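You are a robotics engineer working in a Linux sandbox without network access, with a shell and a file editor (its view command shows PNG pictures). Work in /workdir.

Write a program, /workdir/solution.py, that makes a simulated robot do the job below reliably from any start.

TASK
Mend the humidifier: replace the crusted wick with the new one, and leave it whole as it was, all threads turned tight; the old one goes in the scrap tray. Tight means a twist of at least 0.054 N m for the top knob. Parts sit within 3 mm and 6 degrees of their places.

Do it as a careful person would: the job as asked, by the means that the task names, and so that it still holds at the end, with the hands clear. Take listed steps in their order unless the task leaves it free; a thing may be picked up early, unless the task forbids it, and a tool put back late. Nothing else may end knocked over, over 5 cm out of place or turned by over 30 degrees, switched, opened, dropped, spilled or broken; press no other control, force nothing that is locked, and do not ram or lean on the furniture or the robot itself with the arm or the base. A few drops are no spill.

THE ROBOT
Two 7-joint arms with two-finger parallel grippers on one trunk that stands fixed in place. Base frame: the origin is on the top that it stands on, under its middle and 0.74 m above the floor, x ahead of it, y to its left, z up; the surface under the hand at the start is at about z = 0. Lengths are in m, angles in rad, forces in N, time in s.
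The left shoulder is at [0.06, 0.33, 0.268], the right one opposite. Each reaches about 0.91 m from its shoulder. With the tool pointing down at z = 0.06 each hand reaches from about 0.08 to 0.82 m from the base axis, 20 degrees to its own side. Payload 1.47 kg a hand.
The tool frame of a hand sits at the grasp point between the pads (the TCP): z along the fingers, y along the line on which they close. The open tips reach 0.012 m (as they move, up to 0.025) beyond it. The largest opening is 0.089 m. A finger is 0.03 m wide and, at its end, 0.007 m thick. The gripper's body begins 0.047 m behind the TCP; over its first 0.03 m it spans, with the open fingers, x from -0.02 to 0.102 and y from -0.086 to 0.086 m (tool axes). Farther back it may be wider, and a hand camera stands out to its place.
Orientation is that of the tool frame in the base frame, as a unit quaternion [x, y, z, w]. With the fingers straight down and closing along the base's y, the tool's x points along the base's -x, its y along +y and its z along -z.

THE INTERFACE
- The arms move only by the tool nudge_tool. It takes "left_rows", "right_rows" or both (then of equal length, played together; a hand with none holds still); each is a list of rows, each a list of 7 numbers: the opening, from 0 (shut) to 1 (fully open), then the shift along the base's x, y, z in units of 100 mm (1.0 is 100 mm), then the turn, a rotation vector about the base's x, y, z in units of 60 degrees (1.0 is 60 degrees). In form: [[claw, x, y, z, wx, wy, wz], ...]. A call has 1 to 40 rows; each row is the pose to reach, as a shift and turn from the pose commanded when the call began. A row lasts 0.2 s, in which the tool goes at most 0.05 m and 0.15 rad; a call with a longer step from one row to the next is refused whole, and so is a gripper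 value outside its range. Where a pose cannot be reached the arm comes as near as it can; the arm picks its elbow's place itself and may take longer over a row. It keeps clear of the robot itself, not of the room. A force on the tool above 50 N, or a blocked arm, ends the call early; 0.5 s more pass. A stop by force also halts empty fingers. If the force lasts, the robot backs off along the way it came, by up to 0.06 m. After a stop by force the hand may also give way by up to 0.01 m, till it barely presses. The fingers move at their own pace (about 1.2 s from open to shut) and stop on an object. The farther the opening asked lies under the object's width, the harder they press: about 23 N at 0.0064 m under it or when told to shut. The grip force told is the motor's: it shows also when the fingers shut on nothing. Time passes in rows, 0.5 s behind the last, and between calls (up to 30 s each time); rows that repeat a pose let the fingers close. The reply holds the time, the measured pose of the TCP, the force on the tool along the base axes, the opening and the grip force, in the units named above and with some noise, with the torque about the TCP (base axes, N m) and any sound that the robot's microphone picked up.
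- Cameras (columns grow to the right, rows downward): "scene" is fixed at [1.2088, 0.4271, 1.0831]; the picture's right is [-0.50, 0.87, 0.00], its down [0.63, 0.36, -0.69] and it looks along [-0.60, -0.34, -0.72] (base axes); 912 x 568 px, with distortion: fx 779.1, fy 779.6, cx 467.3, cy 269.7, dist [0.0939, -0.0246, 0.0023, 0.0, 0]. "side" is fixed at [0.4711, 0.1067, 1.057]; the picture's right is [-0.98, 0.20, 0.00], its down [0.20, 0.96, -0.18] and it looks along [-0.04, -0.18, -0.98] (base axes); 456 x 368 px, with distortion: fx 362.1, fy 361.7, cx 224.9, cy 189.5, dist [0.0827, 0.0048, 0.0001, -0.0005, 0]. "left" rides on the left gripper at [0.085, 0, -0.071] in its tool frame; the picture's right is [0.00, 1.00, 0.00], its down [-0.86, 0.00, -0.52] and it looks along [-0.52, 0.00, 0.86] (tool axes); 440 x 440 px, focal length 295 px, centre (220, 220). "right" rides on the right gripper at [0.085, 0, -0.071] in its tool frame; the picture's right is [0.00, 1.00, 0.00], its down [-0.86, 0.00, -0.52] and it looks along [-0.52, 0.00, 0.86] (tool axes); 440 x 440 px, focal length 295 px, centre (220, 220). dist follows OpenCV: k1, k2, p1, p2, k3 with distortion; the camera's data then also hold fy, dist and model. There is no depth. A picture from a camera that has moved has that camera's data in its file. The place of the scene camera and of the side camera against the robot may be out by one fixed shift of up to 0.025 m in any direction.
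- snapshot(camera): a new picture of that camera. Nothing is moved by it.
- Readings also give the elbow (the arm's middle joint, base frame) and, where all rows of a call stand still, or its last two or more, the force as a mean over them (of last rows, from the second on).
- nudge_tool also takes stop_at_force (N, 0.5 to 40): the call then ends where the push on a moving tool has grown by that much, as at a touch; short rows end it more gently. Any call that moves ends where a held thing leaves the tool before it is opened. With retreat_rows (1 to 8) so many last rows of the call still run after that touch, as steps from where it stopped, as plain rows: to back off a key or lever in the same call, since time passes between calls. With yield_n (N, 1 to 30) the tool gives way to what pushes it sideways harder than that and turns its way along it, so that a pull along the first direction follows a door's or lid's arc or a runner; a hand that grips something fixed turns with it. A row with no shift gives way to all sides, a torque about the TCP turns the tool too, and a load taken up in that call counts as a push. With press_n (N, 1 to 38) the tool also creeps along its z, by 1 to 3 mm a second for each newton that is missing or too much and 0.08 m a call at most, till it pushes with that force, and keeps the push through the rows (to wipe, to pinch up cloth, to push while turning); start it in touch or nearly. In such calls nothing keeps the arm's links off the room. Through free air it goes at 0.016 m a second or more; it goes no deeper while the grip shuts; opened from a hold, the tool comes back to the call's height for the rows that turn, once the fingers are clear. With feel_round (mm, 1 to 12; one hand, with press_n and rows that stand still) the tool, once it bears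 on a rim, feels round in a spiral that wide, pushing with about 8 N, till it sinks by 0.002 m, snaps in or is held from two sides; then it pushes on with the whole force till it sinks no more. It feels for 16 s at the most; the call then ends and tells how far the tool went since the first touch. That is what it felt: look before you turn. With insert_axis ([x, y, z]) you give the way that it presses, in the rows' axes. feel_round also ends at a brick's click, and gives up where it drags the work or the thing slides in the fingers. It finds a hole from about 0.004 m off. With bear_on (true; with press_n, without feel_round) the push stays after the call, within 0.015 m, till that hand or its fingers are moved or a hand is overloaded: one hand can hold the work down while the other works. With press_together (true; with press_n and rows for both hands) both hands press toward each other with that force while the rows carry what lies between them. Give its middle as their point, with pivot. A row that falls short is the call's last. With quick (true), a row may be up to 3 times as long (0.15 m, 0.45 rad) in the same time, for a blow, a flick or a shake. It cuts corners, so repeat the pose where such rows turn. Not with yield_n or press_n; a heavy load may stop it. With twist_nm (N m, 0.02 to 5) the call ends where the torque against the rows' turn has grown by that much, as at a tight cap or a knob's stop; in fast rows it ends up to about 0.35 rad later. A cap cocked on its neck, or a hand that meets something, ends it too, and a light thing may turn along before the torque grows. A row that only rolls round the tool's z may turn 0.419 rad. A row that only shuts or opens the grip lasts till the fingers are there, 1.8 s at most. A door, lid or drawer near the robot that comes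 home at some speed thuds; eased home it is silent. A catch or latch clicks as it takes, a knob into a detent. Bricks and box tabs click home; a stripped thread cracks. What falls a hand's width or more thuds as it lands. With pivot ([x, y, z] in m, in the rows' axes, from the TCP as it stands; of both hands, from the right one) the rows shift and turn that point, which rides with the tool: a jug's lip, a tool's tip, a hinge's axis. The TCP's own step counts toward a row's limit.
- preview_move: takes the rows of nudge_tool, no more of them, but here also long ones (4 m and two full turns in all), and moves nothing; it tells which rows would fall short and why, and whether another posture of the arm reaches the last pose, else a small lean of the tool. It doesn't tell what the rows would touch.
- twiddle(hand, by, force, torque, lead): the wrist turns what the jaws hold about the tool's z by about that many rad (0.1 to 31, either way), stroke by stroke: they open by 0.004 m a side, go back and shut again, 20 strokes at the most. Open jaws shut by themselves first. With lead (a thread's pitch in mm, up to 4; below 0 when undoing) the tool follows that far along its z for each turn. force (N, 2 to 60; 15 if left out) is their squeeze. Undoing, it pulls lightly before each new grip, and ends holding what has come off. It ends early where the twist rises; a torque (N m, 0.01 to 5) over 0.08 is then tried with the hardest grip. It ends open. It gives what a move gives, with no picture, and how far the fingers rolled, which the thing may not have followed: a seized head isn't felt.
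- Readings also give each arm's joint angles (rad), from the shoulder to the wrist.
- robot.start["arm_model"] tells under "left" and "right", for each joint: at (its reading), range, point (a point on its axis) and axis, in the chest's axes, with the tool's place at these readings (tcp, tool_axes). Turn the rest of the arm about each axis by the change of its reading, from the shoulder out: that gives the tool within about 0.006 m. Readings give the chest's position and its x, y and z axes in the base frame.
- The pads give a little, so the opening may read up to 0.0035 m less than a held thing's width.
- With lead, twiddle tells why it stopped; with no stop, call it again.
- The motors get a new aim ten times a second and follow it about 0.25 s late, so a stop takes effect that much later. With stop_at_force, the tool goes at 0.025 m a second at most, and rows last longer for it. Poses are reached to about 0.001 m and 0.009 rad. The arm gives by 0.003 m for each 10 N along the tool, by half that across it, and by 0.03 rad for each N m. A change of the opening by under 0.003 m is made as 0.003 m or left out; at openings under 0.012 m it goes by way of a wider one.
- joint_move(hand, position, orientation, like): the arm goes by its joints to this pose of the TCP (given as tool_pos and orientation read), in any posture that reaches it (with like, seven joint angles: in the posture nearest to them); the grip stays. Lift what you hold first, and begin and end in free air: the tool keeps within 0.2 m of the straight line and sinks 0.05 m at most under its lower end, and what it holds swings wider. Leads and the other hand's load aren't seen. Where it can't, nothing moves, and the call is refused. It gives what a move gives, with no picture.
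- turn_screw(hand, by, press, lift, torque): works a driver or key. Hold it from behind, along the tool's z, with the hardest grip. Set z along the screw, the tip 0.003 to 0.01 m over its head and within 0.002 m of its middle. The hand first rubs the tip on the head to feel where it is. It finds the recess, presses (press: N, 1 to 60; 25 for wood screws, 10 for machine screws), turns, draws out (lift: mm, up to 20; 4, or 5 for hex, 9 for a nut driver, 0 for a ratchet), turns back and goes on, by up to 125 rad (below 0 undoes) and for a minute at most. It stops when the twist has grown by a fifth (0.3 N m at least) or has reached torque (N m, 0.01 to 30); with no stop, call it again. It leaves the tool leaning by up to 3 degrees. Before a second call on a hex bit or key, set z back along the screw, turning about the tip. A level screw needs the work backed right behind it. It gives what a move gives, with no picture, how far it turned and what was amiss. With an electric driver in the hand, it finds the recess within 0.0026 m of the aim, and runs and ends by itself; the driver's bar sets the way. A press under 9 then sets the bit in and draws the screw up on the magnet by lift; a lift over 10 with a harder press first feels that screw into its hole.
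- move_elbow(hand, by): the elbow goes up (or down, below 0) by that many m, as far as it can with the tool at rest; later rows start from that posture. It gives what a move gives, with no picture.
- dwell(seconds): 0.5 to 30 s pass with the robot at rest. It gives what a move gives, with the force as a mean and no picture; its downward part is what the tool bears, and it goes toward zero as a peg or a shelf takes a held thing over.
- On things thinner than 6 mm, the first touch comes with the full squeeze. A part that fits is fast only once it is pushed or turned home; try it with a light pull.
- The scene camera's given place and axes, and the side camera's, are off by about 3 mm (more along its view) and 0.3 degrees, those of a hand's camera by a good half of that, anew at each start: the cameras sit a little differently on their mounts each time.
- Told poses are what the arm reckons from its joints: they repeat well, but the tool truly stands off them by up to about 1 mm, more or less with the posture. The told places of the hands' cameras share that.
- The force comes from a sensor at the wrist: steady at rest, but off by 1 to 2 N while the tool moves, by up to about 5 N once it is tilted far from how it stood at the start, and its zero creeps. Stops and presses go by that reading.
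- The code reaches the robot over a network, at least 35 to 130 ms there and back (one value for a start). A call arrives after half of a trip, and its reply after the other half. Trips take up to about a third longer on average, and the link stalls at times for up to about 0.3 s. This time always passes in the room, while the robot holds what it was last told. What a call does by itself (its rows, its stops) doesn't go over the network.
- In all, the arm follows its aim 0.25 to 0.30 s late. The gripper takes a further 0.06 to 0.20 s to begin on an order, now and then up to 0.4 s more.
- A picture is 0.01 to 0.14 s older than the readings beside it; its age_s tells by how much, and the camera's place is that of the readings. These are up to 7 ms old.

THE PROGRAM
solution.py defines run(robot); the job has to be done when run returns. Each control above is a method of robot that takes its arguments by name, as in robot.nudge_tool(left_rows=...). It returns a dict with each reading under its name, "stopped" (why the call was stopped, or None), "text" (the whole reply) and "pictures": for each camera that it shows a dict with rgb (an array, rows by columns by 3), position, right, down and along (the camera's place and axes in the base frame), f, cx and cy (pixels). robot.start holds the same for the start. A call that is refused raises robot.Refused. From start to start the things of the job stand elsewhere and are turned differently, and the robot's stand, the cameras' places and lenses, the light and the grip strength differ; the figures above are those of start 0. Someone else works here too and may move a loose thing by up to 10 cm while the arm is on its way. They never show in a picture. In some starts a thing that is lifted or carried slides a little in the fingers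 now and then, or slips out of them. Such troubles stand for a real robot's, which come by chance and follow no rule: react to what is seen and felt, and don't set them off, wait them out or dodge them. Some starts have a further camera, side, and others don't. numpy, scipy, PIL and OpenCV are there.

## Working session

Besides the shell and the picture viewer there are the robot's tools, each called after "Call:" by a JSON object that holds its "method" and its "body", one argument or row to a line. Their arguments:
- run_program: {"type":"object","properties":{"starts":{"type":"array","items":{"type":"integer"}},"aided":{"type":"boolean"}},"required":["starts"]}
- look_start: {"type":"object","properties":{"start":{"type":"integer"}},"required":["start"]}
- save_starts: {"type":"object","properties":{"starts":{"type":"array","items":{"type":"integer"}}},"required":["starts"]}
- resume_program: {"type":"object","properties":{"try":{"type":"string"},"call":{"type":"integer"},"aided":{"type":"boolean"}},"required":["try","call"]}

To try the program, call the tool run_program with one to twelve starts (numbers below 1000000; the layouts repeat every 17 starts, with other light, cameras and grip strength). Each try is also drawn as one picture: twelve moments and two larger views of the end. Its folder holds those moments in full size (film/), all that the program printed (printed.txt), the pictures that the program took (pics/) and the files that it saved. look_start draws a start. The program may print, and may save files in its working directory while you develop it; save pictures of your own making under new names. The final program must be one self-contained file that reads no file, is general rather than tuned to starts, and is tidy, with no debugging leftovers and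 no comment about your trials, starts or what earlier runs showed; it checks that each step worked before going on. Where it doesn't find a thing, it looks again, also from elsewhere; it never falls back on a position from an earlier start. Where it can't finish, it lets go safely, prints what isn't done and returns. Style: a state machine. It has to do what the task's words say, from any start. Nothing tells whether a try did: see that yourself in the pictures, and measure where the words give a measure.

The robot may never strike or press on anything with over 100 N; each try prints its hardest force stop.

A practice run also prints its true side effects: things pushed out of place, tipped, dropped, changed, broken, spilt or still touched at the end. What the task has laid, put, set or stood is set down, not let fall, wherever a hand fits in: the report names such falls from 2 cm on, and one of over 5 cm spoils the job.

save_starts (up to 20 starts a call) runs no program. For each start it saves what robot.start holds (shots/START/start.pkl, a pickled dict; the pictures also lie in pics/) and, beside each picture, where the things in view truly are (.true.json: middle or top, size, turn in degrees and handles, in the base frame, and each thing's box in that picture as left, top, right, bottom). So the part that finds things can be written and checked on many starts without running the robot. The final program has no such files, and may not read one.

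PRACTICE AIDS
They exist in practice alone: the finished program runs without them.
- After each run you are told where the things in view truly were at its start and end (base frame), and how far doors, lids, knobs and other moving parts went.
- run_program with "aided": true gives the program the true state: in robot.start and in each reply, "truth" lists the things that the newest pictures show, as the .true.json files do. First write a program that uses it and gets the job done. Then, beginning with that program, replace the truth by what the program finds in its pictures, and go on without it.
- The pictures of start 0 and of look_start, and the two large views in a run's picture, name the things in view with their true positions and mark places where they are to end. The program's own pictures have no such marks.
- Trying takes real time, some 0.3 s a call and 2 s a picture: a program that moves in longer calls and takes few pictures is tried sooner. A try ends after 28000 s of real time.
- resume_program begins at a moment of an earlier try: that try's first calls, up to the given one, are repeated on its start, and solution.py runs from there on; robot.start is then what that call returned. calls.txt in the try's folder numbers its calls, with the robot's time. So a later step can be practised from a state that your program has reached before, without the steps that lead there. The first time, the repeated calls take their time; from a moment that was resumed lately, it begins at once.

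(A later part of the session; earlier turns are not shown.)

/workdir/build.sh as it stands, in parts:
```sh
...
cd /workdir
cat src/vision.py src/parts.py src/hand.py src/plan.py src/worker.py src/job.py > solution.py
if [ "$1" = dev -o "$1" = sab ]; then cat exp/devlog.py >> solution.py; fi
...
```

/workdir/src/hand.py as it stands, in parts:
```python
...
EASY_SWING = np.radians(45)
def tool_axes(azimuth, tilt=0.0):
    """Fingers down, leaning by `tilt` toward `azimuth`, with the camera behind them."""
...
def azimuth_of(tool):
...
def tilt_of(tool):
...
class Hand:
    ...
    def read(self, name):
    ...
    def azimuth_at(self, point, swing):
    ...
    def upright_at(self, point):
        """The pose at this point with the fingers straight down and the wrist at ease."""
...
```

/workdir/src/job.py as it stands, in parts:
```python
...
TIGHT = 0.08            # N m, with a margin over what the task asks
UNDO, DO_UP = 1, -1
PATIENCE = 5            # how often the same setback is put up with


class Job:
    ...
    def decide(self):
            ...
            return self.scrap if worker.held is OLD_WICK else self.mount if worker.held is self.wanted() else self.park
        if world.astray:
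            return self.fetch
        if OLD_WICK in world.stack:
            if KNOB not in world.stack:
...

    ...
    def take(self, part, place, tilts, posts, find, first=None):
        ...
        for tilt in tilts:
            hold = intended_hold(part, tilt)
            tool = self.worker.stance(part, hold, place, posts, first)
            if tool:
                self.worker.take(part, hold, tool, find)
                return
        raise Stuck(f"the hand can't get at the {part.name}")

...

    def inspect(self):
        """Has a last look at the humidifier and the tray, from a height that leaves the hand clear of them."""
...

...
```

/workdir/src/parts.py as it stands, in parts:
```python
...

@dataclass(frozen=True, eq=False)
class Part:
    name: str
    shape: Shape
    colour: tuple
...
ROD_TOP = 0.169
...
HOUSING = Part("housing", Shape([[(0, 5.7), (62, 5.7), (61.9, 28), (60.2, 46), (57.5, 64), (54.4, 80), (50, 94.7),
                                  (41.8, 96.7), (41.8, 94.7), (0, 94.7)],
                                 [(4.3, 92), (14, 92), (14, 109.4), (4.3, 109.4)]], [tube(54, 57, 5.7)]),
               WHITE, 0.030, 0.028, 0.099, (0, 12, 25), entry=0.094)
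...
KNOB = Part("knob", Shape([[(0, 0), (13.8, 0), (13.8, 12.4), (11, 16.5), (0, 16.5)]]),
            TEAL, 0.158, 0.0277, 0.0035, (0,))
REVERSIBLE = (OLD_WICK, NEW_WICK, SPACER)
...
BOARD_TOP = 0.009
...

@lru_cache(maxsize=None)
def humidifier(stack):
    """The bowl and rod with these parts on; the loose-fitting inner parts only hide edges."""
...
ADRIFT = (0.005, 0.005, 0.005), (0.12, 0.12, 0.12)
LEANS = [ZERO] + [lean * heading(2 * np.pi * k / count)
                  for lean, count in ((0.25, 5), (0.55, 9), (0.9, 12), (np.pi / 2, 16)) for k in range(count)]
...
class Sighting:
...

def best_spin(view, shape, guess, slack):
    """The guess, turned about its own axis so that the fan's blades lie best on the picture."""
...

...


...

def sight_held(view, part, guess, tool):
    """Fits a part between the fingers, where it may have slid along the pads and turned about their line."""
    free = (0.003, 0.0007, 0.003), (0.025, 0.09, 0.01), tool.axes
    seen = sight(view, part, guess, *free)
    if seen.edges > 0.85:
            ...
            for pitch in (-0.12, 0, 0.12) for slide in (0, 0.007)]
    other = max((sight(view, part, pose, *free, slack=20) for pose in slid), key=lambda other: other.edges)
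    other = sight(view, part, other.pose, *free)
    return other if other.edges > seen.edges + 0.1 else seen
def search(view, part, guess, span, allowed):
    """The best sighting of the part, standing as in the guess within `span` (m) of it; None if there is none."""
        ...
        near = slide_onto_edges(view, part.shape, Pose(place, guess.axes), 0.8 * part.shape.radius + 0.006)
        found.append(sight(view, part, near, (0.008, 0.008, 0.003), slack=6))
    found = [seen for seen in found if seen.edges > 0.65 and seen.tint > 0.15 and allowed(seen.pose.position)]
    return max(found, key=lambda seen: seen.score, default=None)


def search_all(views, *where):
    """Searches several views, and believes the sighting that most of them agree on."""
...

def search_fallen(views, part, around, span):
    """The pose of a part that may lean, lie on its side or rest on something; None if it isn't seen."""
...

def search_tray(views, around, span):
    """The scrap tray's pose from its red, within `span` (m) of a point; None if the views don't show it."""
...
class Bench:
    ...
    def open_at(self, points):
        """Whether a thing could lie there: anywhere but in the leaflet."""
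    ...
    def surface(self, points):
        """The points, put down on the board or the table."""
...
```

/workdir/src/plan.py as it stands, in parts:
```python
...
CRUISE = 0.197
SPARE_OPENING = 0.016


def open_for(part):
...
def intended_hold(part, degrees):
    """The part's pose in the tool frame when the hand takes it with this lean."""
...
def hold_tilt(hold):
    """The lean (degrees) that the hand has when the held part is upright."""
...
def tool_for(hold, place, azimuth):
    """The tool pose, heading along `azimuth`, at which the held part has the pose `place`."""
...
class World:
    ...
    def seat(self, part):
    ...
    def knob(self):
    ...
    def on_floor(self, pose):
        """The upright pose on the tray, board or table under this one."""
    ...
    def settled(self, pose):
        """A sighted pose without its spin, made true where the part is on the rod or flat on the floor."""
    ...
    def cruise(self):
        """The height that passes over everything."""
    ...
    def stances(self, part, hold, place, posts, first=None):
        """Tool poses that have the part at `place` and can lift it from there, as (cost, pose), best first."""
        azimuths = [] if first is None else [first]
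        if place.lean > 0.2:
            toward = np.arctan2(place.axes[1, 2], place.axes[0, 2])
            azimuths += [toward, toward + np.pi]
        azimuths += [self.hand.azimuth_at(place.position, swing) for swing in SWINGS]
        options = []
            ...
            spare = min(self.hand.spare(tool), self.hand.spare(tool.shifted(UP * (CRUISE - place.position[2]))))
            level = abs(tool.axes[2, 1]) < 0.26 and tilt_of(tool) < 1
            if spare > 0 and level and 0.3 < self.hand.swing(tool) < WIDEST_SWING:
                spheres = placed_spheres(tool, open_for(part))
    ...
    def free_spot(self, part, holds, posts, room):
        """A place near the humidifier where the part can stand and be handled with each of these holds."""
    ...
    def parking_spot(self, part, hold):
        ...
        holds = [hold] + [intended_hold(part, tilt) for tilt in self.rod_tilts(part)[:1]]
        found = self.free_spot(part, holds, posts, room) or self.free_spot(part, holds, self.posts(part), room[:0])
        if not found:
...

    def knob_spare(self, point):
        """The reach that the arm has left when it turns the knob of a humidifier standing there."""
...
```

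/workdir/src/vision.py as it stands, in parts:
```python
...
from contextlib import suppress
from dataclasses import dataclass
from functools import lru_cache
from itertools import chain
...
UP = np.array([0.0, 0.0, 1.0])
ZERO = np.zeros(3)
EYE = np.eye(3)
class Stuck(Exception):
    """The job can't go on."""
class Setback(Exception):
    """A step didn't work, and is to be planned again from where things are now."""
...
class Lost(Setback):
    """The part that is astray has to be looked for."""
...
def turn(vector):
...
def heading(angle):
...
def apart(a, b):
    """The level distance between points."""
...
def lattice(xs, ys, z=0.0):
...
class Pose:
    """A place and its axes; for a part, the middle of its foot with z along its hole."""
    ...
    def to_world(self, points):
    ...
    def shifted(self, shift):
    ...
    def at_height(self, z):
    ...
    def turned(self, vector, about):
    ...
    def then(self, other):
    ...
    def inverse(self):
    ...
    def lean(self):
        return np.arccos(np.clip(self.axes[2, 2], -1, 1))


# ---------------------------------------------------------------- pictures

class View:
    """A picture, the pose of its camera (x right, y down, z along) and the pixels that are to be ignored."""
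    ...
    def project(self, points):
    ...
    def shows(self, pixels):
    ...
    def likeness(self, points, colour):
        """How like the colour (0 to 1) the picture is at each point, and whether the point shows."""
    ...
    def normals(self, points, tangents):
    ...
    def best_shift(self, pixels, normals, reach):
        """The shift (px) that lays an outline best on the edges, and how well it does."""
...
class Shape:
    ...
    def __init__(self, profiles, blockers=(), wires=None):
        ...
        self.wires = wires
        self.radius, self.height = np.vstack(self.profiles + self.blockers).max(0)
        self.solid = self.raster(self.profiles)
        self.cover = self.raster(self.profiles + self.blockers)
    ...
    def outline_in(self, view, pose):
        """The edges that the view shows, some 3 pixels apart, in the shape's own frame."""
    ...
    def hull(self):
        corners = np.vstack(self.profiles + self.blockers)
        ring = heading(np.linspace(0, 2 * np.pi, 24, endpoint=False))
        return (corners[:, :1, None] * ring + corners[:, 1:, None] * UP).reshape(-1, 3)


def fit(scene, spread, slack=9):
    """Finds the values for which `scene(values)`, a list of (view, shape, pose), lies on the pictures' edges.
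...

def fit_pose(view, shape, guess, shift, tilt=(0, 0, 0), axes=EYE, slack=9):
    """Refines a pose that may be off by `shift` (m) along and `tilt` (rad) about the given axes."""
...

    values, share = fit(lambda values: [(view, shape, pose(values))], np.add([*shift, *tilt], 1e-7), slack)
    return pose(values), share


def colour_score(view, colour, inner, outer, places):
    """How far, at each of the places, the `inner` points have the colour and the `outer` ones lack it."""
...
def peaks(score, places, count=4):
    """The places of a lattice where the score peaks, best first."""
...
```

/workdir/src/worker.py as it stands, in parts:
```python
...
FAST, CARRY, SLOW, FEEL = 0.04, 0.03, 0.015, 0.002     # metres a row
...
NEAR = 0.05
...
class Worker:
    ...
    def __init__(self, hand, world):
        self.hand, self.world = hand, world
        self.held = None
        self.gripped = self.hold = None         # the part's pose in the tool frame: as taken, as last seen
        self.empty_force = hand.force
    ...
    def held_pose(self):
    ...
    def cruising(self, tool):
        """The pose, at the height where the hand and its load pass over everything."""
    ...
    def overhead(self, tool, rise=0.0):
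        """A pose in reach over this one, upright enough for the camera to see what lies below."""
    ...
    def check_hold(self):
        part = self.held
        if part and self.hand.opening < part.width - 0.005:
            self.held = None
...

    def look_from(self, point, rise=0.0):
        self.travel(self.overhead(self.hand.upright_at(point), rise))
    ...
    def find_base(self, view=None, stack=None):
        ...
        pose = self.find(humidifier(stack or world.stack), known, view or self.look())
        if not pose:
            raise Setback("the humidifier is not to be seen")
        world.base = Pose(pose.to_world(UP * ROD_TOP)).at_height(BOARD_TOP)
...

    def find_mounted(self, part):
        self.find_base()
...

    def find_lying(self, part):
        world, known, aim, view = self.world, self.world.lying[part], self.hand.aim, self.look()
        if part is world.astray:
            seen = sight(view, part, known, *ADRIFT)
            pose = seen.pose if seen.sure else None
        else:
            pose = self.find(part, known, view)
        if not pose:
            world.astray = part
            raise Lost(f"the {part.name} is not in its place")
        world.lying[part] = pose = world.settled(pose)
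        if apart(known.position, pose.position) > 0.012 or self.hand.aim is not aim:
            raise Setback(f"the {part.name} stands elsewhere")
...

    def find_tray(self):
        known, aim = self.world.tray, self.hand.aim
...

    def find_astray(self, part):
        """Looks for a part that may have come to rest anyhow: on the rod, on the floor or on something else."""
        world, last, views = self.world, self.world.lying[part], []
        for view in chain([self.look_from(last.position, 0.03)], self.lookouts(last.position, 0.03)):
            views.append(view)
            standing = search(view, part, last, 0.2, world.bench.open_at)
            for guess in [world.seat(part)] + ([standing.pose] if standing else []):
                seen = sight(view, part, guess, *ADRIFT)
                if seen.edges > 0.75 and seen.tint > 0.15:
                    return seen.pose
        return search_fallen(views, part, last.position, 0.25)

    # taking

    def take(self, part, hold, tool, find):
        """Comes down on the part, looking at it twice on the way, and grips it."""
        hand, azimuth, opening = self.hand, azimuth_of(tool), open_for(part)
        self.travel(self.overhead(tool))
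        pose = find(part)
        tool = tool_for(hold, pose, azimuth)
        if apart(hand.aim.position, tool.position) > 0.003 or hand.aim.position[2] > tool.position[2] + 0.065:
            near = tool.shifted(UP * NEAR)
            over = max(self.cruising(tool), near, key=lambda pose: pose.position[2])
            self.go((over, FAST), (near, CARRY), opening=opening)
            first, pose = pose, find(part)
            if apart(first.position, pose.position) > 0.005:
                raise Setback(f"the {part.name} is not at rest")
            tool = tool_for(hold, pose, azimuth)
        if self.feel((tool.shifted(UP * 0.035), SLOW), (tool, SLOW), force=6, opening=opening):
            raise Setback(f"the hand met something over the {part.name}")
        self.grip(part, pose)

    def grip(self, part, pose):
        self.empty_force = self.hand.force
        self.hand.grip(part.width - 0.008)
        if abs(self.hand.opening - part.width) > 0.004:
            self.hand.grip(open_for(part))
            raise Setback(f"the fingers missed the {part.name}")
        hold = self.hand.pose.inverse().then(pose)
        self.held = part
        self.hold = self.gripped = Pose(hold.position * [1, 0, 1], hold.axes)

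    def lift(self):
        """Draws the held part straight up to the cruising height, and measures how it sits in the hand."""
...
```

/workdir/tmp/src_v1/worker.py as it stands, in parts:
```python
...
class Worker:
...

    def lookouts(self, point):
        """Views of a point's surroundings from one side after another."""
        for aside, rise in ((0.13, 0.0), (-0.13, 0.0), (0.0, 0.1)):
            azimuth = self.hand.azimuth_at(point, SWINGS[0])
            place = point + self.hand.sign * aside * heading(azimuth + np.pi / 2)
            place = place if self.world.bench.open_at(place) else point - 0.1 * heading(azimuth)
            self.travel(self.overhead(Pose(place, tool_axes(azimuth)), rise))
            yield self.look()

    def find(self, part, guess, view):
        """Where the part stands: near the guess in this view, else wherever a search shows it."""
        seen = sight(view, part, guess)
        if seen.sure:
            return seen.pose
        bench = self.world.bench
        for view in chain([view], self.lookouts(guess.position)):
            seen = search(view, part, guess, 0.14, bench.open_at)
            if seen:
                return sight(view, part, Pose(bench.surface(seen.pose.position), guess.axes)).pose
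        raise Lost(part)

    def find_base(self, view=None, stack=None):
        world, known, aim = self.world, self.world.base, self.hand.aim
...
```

View /workdir/tmp/a.png

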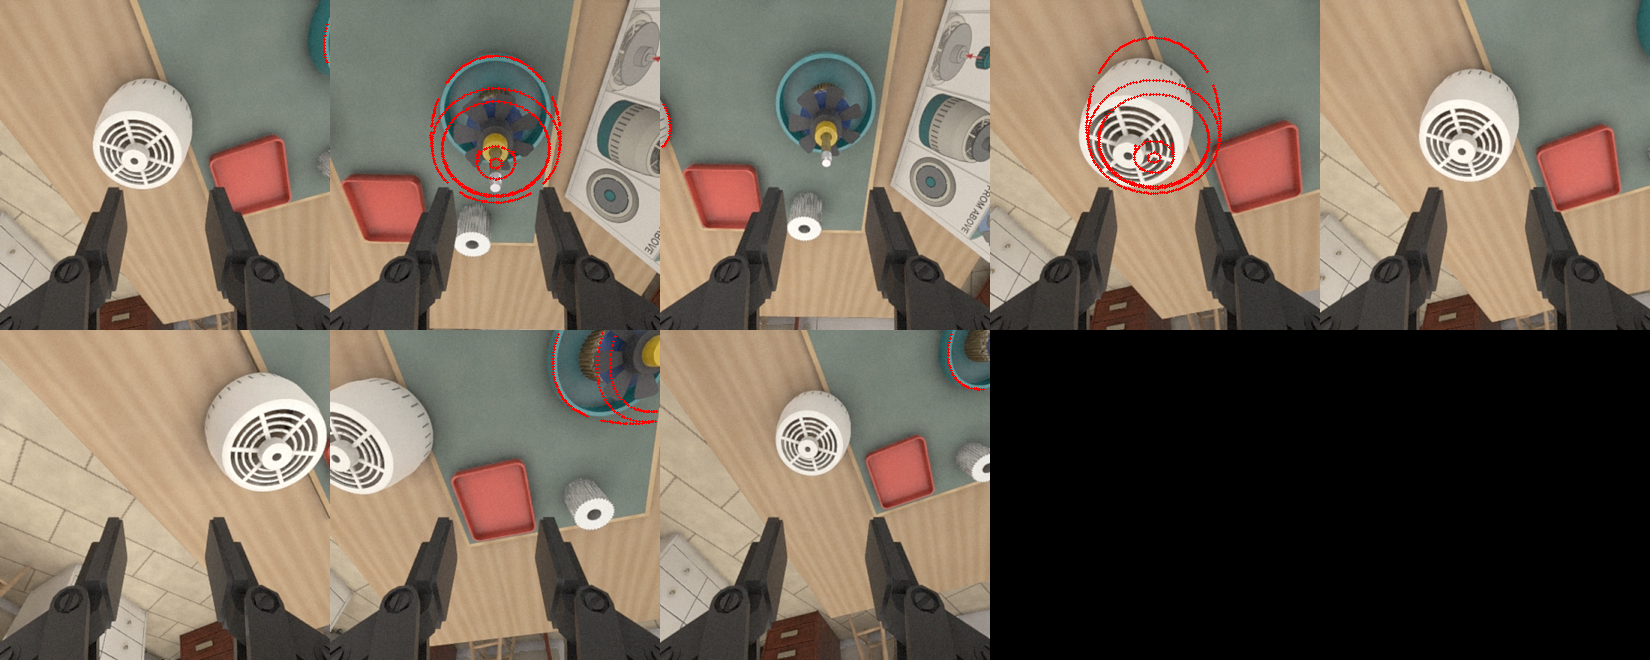

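```bash
cd /workdir; cp -r src tmp/src_v2
python3 - <<'E'
import re
def edit(p, *pairs):
    s=open(p).read()
    for a,b in pairs:
        assert s.count(a)==1,(p,a,s.count(a))
        s=s.replace(a,b)
    open(p,'w').write(s)
def between(p,a,b):
    s=open(p).read(); return s[s.index(a):s.index(b)]
edit('src/vision.py',
("def fit_pose(view, shape,","def fit_pose(views, shape,"),
("    values, share = fit(lambda values: [(view, shape, pose(values))], np.add([*shift, *tilt], 1e-7), slack)\n",
 "    spread = np.add([*shift, *tilt], 1e-7)\n    values, share = fit(lambda values: [(view, shape, pose(values)) for view in views], spread, slack)\n"),
("""        self.radius, self.height = np.vstack(self.profiles + self.blockers).max(0)
""","""        self.corners = np.vstack(self.profiles + self.blockers)
        self.radius, self.height = self.corners.max(0)
        self.waist = UP * self.corners[self.corners[:, 0] == self.radius, 1].mean()
"""),
("""        corners = np.vstack(self.profiles + self.blockers)
        ring = heading(np.linspace(0, 2 * np.pi, 24, endpoint=False))
        return (corners[:, :1, None] * ring + corners[:, 1:, None] * UP).reshape(-1, 3)
""","""        ring = heading(np.linspace(0, 2 * np.pi, 24, endpoint=False))
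        return (self.corners[:, :1, None] * ring + self.corners[:, 1:, None] * UP).reshape(-1, 3)
"""),
("""def colour_score(view,""",'''def rough_match(views, shape, pose, slack):
    """How well the outline lies on the views' edges when it may shift by `slack` pixels in each."""
    outlines = [(view, *shape.outline_in(view, pose)) for view in views]
    return sum(view.best_shift(*view.normals(pose.to_world(points), tangents @ pose.axes.T), slack)[1]
               for view, points, tangents in outlines if len(points) >= 12) / len(views)


def colour_score(view,'''))
p='src/parts.py'
edit(p,
(between(p,"LEANS = [ZERO]","\n\n@dataclass\nclass Sighting"),
"""LEANS = [lean * heading(2 * np.pi * k / count)
         for lean, count in ((0, 1), (0.15, 5), (0.35, 8), (0.6, 11), (0.9, 14), (1.25, 16), (np.pi / 2, 18))
         for k in range(count)]
"""),
(between(p,"def best_spin","def sight_held"),'''def best_spin(views, shape, guess, slack):
    """The guess, turned about its own axis so that the fan's blades lie best on the pictures."""
    spun = [guess.then(Pose(ZERO, turn(UP * k * 0.09))) for k in range(-5, 5)]
    return guess if shape.wires is None else max(spun, key=lambda pose: rough_match(views, shape, pose, slack))


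def sight(views, part, guess, shift=(0.006, 0.006, 0.0007), tilt=(0.003, 0.003, 0), axes=EYE, slack=9):
    """Fits the part near the guess; by default it stands upright on a surface of known height."""
    tilt = *tilt[:2], tilt[2] if part.shape.wires is None else 0.1
    pose, edges = fit_pose(views, part.shape, best_spin(views, part.shape, guess, slack), shift, tilt, axes, slack)
    like, shown = np.hstack([view.likeness(pose.to_world(colour_points(part)[0]), part.colour) for view in views])
    return Sighting(pose, edges, like.sum() / shown.sum() if shown.any() else edges)


def showing(views, part, pose):
    """The views that show most of the part at this pose."""
    points = pose.to_world(part.shape.hull())
    return [view for view in views if view.shows(view.project(points)).mean() > 0.7]


'''),
("seen = sight(view, part, guess, *free)","seen = sight([view], part, guess, *free)"),
("max((sight(view, part, pose, *free","max((sight([view], part, pose, *free"),
("other = sight(view, part, other.pose","other = sight([view], part, other.pose"),
("found.append(sight(view, part, near,","found.append(sight([view], part, near,"),
("""    found = [seen for seen in found if seen.edges > 0.65 and seen.tint > 0.15 and allowed(seen.pose.position)]
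""","""    found = [seen for seen in found if seen.edges > 0.65 and seen.tint > 0.15
             and allowed(seen.pose.position) and showing([view], part, seen.pose)]
"""),
(between(p,"def search_fallen","def search_tray"),'''def search_fallen(views, part, guesses, around, span, bench):
    """The pose of a part that may lean, lie upside down or rest on something; None if two views don't show it."""
    shape, middle = part.shape, UP * part.shape.height / 2

    def merit(seen):
        hull = seen.pose.to_world(shape.hull())
        afloat = abs((hull - bench.surface(hull))[:, 2].min()) - 0.003
        return seen.score * (1 - np.clip(20 * afloat, 0, 0.15))

    def refined(pose):
        seen = Sighting(pose, 0, 0)
        for slack in (16, 6):
            witnesses = showing(views, part, seen.pose)
            seen = sight(witnesses, part, seen.pose, *ADRIFT, seen.pose.axes, slack) if witnesses[1:] else seen
        return seen

    steps = np.arange(-span, span, max(0.006, shape.radius / 4))
    places = np.stack([lattice(steps, steps) + [*around[:2], z] for z in np.arange(0, 0.18, 0.012)])
    score = np.sum([[colour_score(view, part.colour, *colour_points(part), level) for level in places]
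                    for view in views], 0)
    found = [refined(guess) for guess in guesses]
    for place in peaks(score * bench.open_at(places), places, 3):
        witnesses = showing(views, part, Pose(place))[:2]
        if witnesses and max(map(merit, found), default=0) < 0.75:
            poses = [Pose(place).turned(lean, place + middle) for lean in LEANS]
            poses += [] if part in REVERSIBLE else [upturned(part, pose) for pose in poses]
            poses = [best_spin(witnesses[:1], shape, pose, 12) for pose in poses]
            found += map(refined, sorted(poses, key=lambda pose: -rough_match(witnesses, shape, pose, 16))[:12])
    best = max(found, key=merit, default=None)
    return best.pose if best and merit(best) > 0.4 else None


'''),
("@lru_cache(maxsize=None)\ndef colour_points",'''def upturned(part, pose):
    return pose.turned(np.pi * pose.axes[:, 0], pose.to_world(UP * part.shape.height / 2))


@lru_cache(maxsize=None)
def colour_points'''))
E
grep -n "sight(\|open_for\|\.take(\|\.grip(\|stances(\|\.stance(" src/plan.py src/worker.py src/job.py | cut -c1-170
```

```text
src/plan.py:13:def open_for(part):
src/plan.py:92:    def stances(self, part, hold, place, posts, first=None):
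src/plan.py:105:                spheres = placed_spheres(tool, open_for(part))
src/plan.py:114:        options = {tilt: self.stances(part, intended_hold(part, tilt), self.seat(part), self.posts(BOWL, part))
src/plan.py:123:        best = [self.stances(OLD_WICK, intended_hold(OLD_WICK, 40), *job)[:1] for job in jobs]
src/plan.py:124:        return np.vstack([np.zeros((0, 4))] + [placed_spheres(tool, open_for(OLD_WICK)) for _, tool in sum(best, [])])
src/plan.py:142:                options = [self.stances(part, hold, Pose(spot), posts) for hold in holds]
src/plan.py:156:                room = np.vstack([room, placed_spheres(found[1], open_for(other))])
src/worker.py:84:        for _, tool in self.world.stances(part, hold, place, posts, first)[:4]:
src/worker.py:109:            seen = sight(view, self.held, gripped, (0.002, 0.002, 0.0002), (0.01, 0.01, 0), gripped.axes, slack=5)
src/worker.py:127:        seen = sight(view, part, guess)
src/worker.py:133:                return sight(view, part, self.world.on_floor(seen.pose)).pose
src/worker.py:152:            seen = sight(view, part, known, *ADRIFT)
src/worker.py:182:                seen = sight(view, part, guess, *ADRIFT)
src/worker.py:191:        hand, azimuth, opening = self.hand, azimuth_of(tool), open_for(part)
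src/worker.py:205:        self.grip(part, pose)
src/worker.py:209:        self.hand.grip(part.width - 0.008)
src/worker.py:211:            self.hand.grip(open_for(part))
src/worker.py:232:        opening, self.held = open_for(self.held), None
src/job.py:85:        self.worker.travel(hand.upright_at(point), open_for(KNOB))
src/job.py:115:        tool = worker.stance(KNOB, hold, Pose(far + UP * KNOB.seat), world.posts(BOWL))
src/job.py:118:        worker.take(KNOB, hold, tool_for(hold, world.seat(KNOB), azimuth_of(tool)), worker.find_mounted)
src/job.py:148:        seen = sight(view, KNOB, world.knob(), (1e-4, 1e-4, 0.003), (0, 0, 0))
src/job.py:161:            worker.travel(tool_for(hold, above, azimuth), open_for(KNOB))
src/job.py:170:        worker.grip(KNOB, world.knob())
src/job.py:257:            tool = self.worker.stance(part, hold, place, posts, first)
src/job.py:259:                self.worker.take(part, hold, tool, find)
src/job.py:267:        self.take(part, world.seat(part), world.rod_tilts(part), world.posts(BOWL), worker.find_mounted)
src/job.py:281:            self.take(part, place, tilts, posts, worker.find_lying, worker.azimuths.get((part, "lying")))
src/job.py:294:        tool = worker.stance(part, worker.hold, place, world.posts(part))
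src/job.py:304:        tool = worker.stance(OLD_WICK, worker.hold, Pose(world.tray.position), world.posts("tray"))
src/job.py:315:        tool = worker.stance(part, worker.hold, world.seat(part), world.posts(BOWL), worker.azimuths.get((part, "rod")))
src/job.py:331:        seen = sight(view, part, world.seat(part), (0.001, 0.001, 0.003), (0.02, 0.02, 0))
src/job.py:340:        worker.go((self.hand.aim, 1), *worker.rise(), opening=open_for(part))
```

```bash
cd /workdir; cat > exp/ed.py <<'E'
def edit(p, *pairs):
    s=open(p).read()
    for a,b in pairs:
        assert s.count(a)==1,(p,a,s.count(a))
        s=s.replace(a,b)
    open(p,'w').write(s)
def between(p,a,b):
    s=open(p).read(); return s[s.index(a):s.index(b,s.index(a))]
E
python3 - <<'E'
exec(open('exp/ed.py').read())
edit('src/vision.py',("from dataclasses import dataclass\n","from dataclasses import dataclass, replace\n"))
p='src/plan.py'
edit(p,
("level = abs(tool.axes[2, 1]) < 0.26 and tilt_of(tool) < 1\n","level = abs(tool.axes[2, 1]) < 0.26 and tilt_of(tool) < 1.15\n"),
("""        if place.lean > 0.2:
            toward = np.arctan2(place.axes[1, 2], place.axes[0, 2])
            azimuths += [toward, toward + np.pi]
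""","""        if place.lean > 0.2:
            azimuths += [place.leaning_toward, place.leaning_toward + np.pi]
"""),
("    def knob_spare(self","""    def righting(self, part):
        \"\"\"How to turn a toppled part far toward upright: its width, and the tool poses that take and leave it.\"\"\"
        pose, posts, options = self.lying[part], self.posts(part), []
        waist = pose.to_world(part.shape.waist)
        floor = self.on_floor(Pose(waist))
        wide = replace(part, width=2 * part.shape.radius, grip=max(0.002, (waist - floor.position)[2] - 0.012))
        for tilt in (42, -58, 30, -42):
            azimuth = pose.leaning_toward + np.pi * (tilt > 0)
            for cost, tool in self.stances(wide, intended_hold(wide, tilt), floor, posts, azimuth):
                hold = tool.inverse().then(pose)
                lean = np.clip(hold_tilt(hold), -65, 50)
                if abs(hold.axes[1, 2]) < 0.25:
                    options.append((cost + 0.002 * abs(hold_tilt(hold) - lean), tool, lean))
        for _, tool, lean in sorted(options, key=lambda option: option[0])[:6]:
            hold = Pose(UP * (0.02 + part.shape.radius / 2), tool_axes(0.0, np.radians(lean))).inverse()
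            found = self.free_spot(wide, [hold], posts, NO_ROOM)
            if found:
                return wide.width, tool, found[1]
        raise Stuck(f"the hand can't get at the toppled {part.name}")

    def knob_spare(self"""),
("self.posts(part), room[:0])","self.posts(part), NO_ROOM)"),
("np.vstack([np.zeros((0, 4))] + [","np.vstack([NO_ROOM] + ["),
("SPARE_OPENING = 0.016\n","SPARE_OPENING = 0.016\nNO_ROOM = np.zeros((0, 4))\n"))
edit('src/vision.py',("""        return np.arccos(np.clip(self.axes[2, 2], -1, 1))
""","""        return np.arccos(np.clip(self.axes[2, 2], -1, 1))

    @property
    def leaning_toward(self):
        return np.arctan2(self.axes[1, 2], self.axes[0, 2])
"""))
p='src/worker.py'
edit(p,
("        self.held = None\n        self.gripped","        self.held, self.width = None, 0.0\n        self.gripped"),
("self.hand.opening < part.width - 0.005","self.hand.opening < self.width - 0.005"),
("seen = sight(view, self.held, gripped,","seen = sight([view], self.held, gripped,"),
(between(p,"    def look_from","    def find_mounted"),'''    def lookouts(self, point):
        """Views of a point's surroundings from above, from either side and from nearer by."""
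        frame = Pose(point, turn(UP * self.hand.azimuth_at(point, EASY_SWING)))
        for place in frame.to_world(np.array([[0, 0, 0], [0, 0.1, 0], [-0.12, 0, 0], [0, -0.1, 0]])):
            self.travel(self.overhead(self.hand.upright_at(place), 0.08))
            yield self.look()

    def find_base(self, view=None, stack=None):
        """Measures where the humidifier stands, and searches for it if that is not where it was."""
        world, known, view = self.world, self.world.base, view or self.look()
        whole = humidifier(stack or world.stack)
        seen = near = sight([view], whole, known)
        if not near.sure:
            views = chain([view], self.lookouts(known.position))
            seen = next(filter(None, (search(view, whole, known, 0.14, world.bench.open_at) for view in views)), None)
        if not seen:
            raise Setback("the humidifier is not to be seen")
        world.base = Pose(seen.pose.to_world(UP * ROD_TOP)).at_height(BOARD_TOP)
        if seen is not near or apart(known.position, world.base.position) > 0.012:
            raise Setback("the humidifier stands elsewhere")

'''),
(between(p,"    def find_lying","    def find_tray"),'''    def find_lying(self, part):
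        world, known = self.world, self.world.lying[part]
        seen = sight([self.look()], part, known)
        if not seen.sure:
            world.astray = part
            raise Lost(f"the {part.name} is not in its place")
        world.lying[part] = pose = world.settled(seen.pose)
        if apart(known.position, pose.position) > 0.012:
            raise Setback(f"the {part.name} stands elsewhere")
        return pose

'''),
(between(p,"    def find_astray","    def lift"),'''    def find_astray(self, part):
        """Looks for a part that may have come to rest anyhow: on the rod, on the floor or on something else."""
        world, views = self.world, []
        for point in (world.lying[part].position, world.base.position, world.tray.position):
            views += self.lookouts(point)
            standing = search_all(views, part, world.on_floor(Pose(point)), 0.2, world.bench.open_at)
            guesses = [world.seat(part)] + ([standing.pose] if standing else [])
            pose = search_fallen(views, part, guesses, point, 0.25, world.bench)
            if pose:
                return pose
        raise Stuck(f"the {part.name} is not to be seen")

    # taking

    def take(self, part, known, tool, find, width=None):
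        """Comes down to the tool pose, following the part from its known pose in two looks, and grips it."""
        hand, width, offset = self.hand, width or part.width, tool.shifted(-known.position)
        opening = width + SPARE_OPENING
        self.travel(self.overhead(tool))
        pose = find(part)
        tool = offset.shifted(pose.position)
        if apart(hand.aim.position, tool.position) > 0.003 or hand.aim.position[2] > tool.position[2] + 0.065:
            near = tool.shifted(UP * NEAR)
            over = max(self.cruising(tool), near, key=lambda pose: pose.position[2])
            self.go((over, FAST), (near, CARRY), opening=opening)
            first, pose = pose, find(part)
            if apart(first.position, pose.position) > 0.005:
                raise Setback(f"the {part.name} is not at rest")
            tool = offset.shifted(pose.position)
        if self.feel((tool.shifted(UP * 0.035), SLOW), (tool, SLOW), force=6, opening=opening):
            raise Setback(f"the hand met something over the {part.name}")
        self.grip(part, pose, width)

    def grip(self, part, pose, width):
        self.empty_force = self.hand.force
        self.hand.grip(0.8 * width - 0.003)
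        if abs(self.hand.opening - width) > 0.0015 + 0.1 * width:
            self.hand.grip(width + SPARE_OPENING)
            raise Setback(f"the fingers missed the {part.name}")
        hold = self.hand.pose.inverse().then(pose)
        self.held, self.width = part, self.hand.opening
        self.hold = self.gripped = Pose(hold.position * [1, 0, 1], hold.axes)

'''),
("        opening, self.held = open_for(self.held), None\n        self.go((self.hand.aim, 1), (self.hand.aim.shifted(UP * NEAR), SLOW), opening=opening)",
 "        self.held = None\n        self.go((self.hand.aim, 1), (self.hand.aim.shifted(UP * NEAR), SLOW), opening=self.width + SPARE_OPENING)"))
p='src/job.py'
edit(p,
("""        if world.astray:
            return self.fetch
""","""        if world.astray:
            return self.right_up if world.lying[world.astray].lean > TOPPLED and world.astray is not HOUSING else self.fetch
"""),
("UNDO, DO_UP = 1, -1\n","UNDO, DO_UP = 1, -1\nTOPPLED = 0.9           # rad\n"),
("        worker.take(KNOB, hold, tool_for(hold, world.seat(KNOB), azimuth_of(tool)), worker.find_mounted)\n",
 "        worker.take(KNOB, Pose(far + UP * KNOB.seat), tool.shifted(world.base.position - far), worker.find_mounted)\n".replace("Pose(far + UP * KNOB.seat)","world.seat(KNOB)")),
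("seen = sight(view, KNOB,","seen = sight([view], KNOB,"),
("worker.grip(KNOB, world.knob())","worker.grip(KNOB, world.knob(), KNOB.width)"),
("""            hold = intended_hold(part, tilt)
            tool = self.worker.stance(part, hold, place, posts, first)
            if tool:
                self.worker.take(part, hold, tool, find)
""","""            tool = self.worker.stance(part, intended_hold(part, tilt), place, posts, first)
            if tool:
                self.worker.take(part, place, tool, find)
"""),
("seen = sight(view, part, world.seat(part),","seen = sight([view], part, world.seat(part),"),
(between(p,"        if not pose:\n            raise Stuck(f\"the {part.name} is not to be seen\")","    def inspect"),'''        if part in REVERSIBLE and pose.axes[:, 2] @ (self.hand.shoulder + UP - pose.position) < 0:
            pose = upturned(part, pose)
        world.lying[part] = world.settled(pose)
        return self.decide

    def right_up(self):
        """Takes a toppled part by its waist, turns it toward upright as far as it can, and lets it tip the rest."""
        worker, world, part = self.worker, self.world, self.world.astray
        width, grasp, release = world.righting(part)
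        worker.take(part, world.lying[part], grasp, worker.find_lying, width)
        above = worker.cruising(release)
        low = above.shifted(UP * (BOARD_TOP + 0.01 - world.cruise()))
        worker.go(*worker.rise(), (above, CARRY), (low, CARRY))
        worker.feel((low.shifted(-UP * 0.03), FEEL))
        world.lying[part] = world.on_floor(worker.held_pose())
        worker.let_go()
        raise Lost(f"the {part.name} had toppled")

'''))
E
grep -n "hand.grip\|^    def grip" src/*.py
```

```text
src/hand.py:171:    def grip(self, opening):
src/job.py:155:    def grip_knob(self, way):
src/worker.py:193:    def grip(self, part, pose, width):
src/worker.py:195:        self.hand.grip(0.8 * width - 0.003)
src/worker.py:197:            self.hand.grip(width + SPARE_OPENING)
```

```bash
cd /workdir && ls && ls src exp tmp && wc -l src/*.py && cat build.sh
```

```text
build.sh
exp
pics
runs
shots
solution.py
src
start0
tmp
exp:
c1.py
c2.py
dev.py
devlog.py
e1.py
e2.py
e3.py
e4.py
e5.py
e6.py
e7.py
e8.py
ed.py
h.py
lib.py
m1.py
m2.py
m3.py
m4.py
m5.py
mont.py
probes.py
sabotage.py
show.sh
slides.py
stats.py
t_hold.py
t_peaks.py
t_plan.py
t_push.py
t_survey.py
tab.py
vision_old.py

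src:
hand.py
job.py
order
parts.py
plan.py
vision.py
worker.py

tmp:
a.png
all0.png
all1.png
b.png
fit.pkl
sol_012.py
src_v1
src_v2
t1.py
  195 src/hand.py
  421 src/job.py
  309 src/parts.py
  201 src/plan.py
  379 src/vision.py
  281 src/worker.py
 1786 total
#!/bin/bash
cd /workdir
cat src/vision.py src/parts.py src/hand.py src/plan.py src/worker.py src/job.py > solution.py
if [ "$1" = dev -o "$1" = sab ]; then cat exp/devlog.py >> solution.py; fi
if [ "$1" = sab ]; then cat exp/sabotage.py >> solution.py; fi
python3 -m py_compile solution.py && rm -rf __pycache__
```

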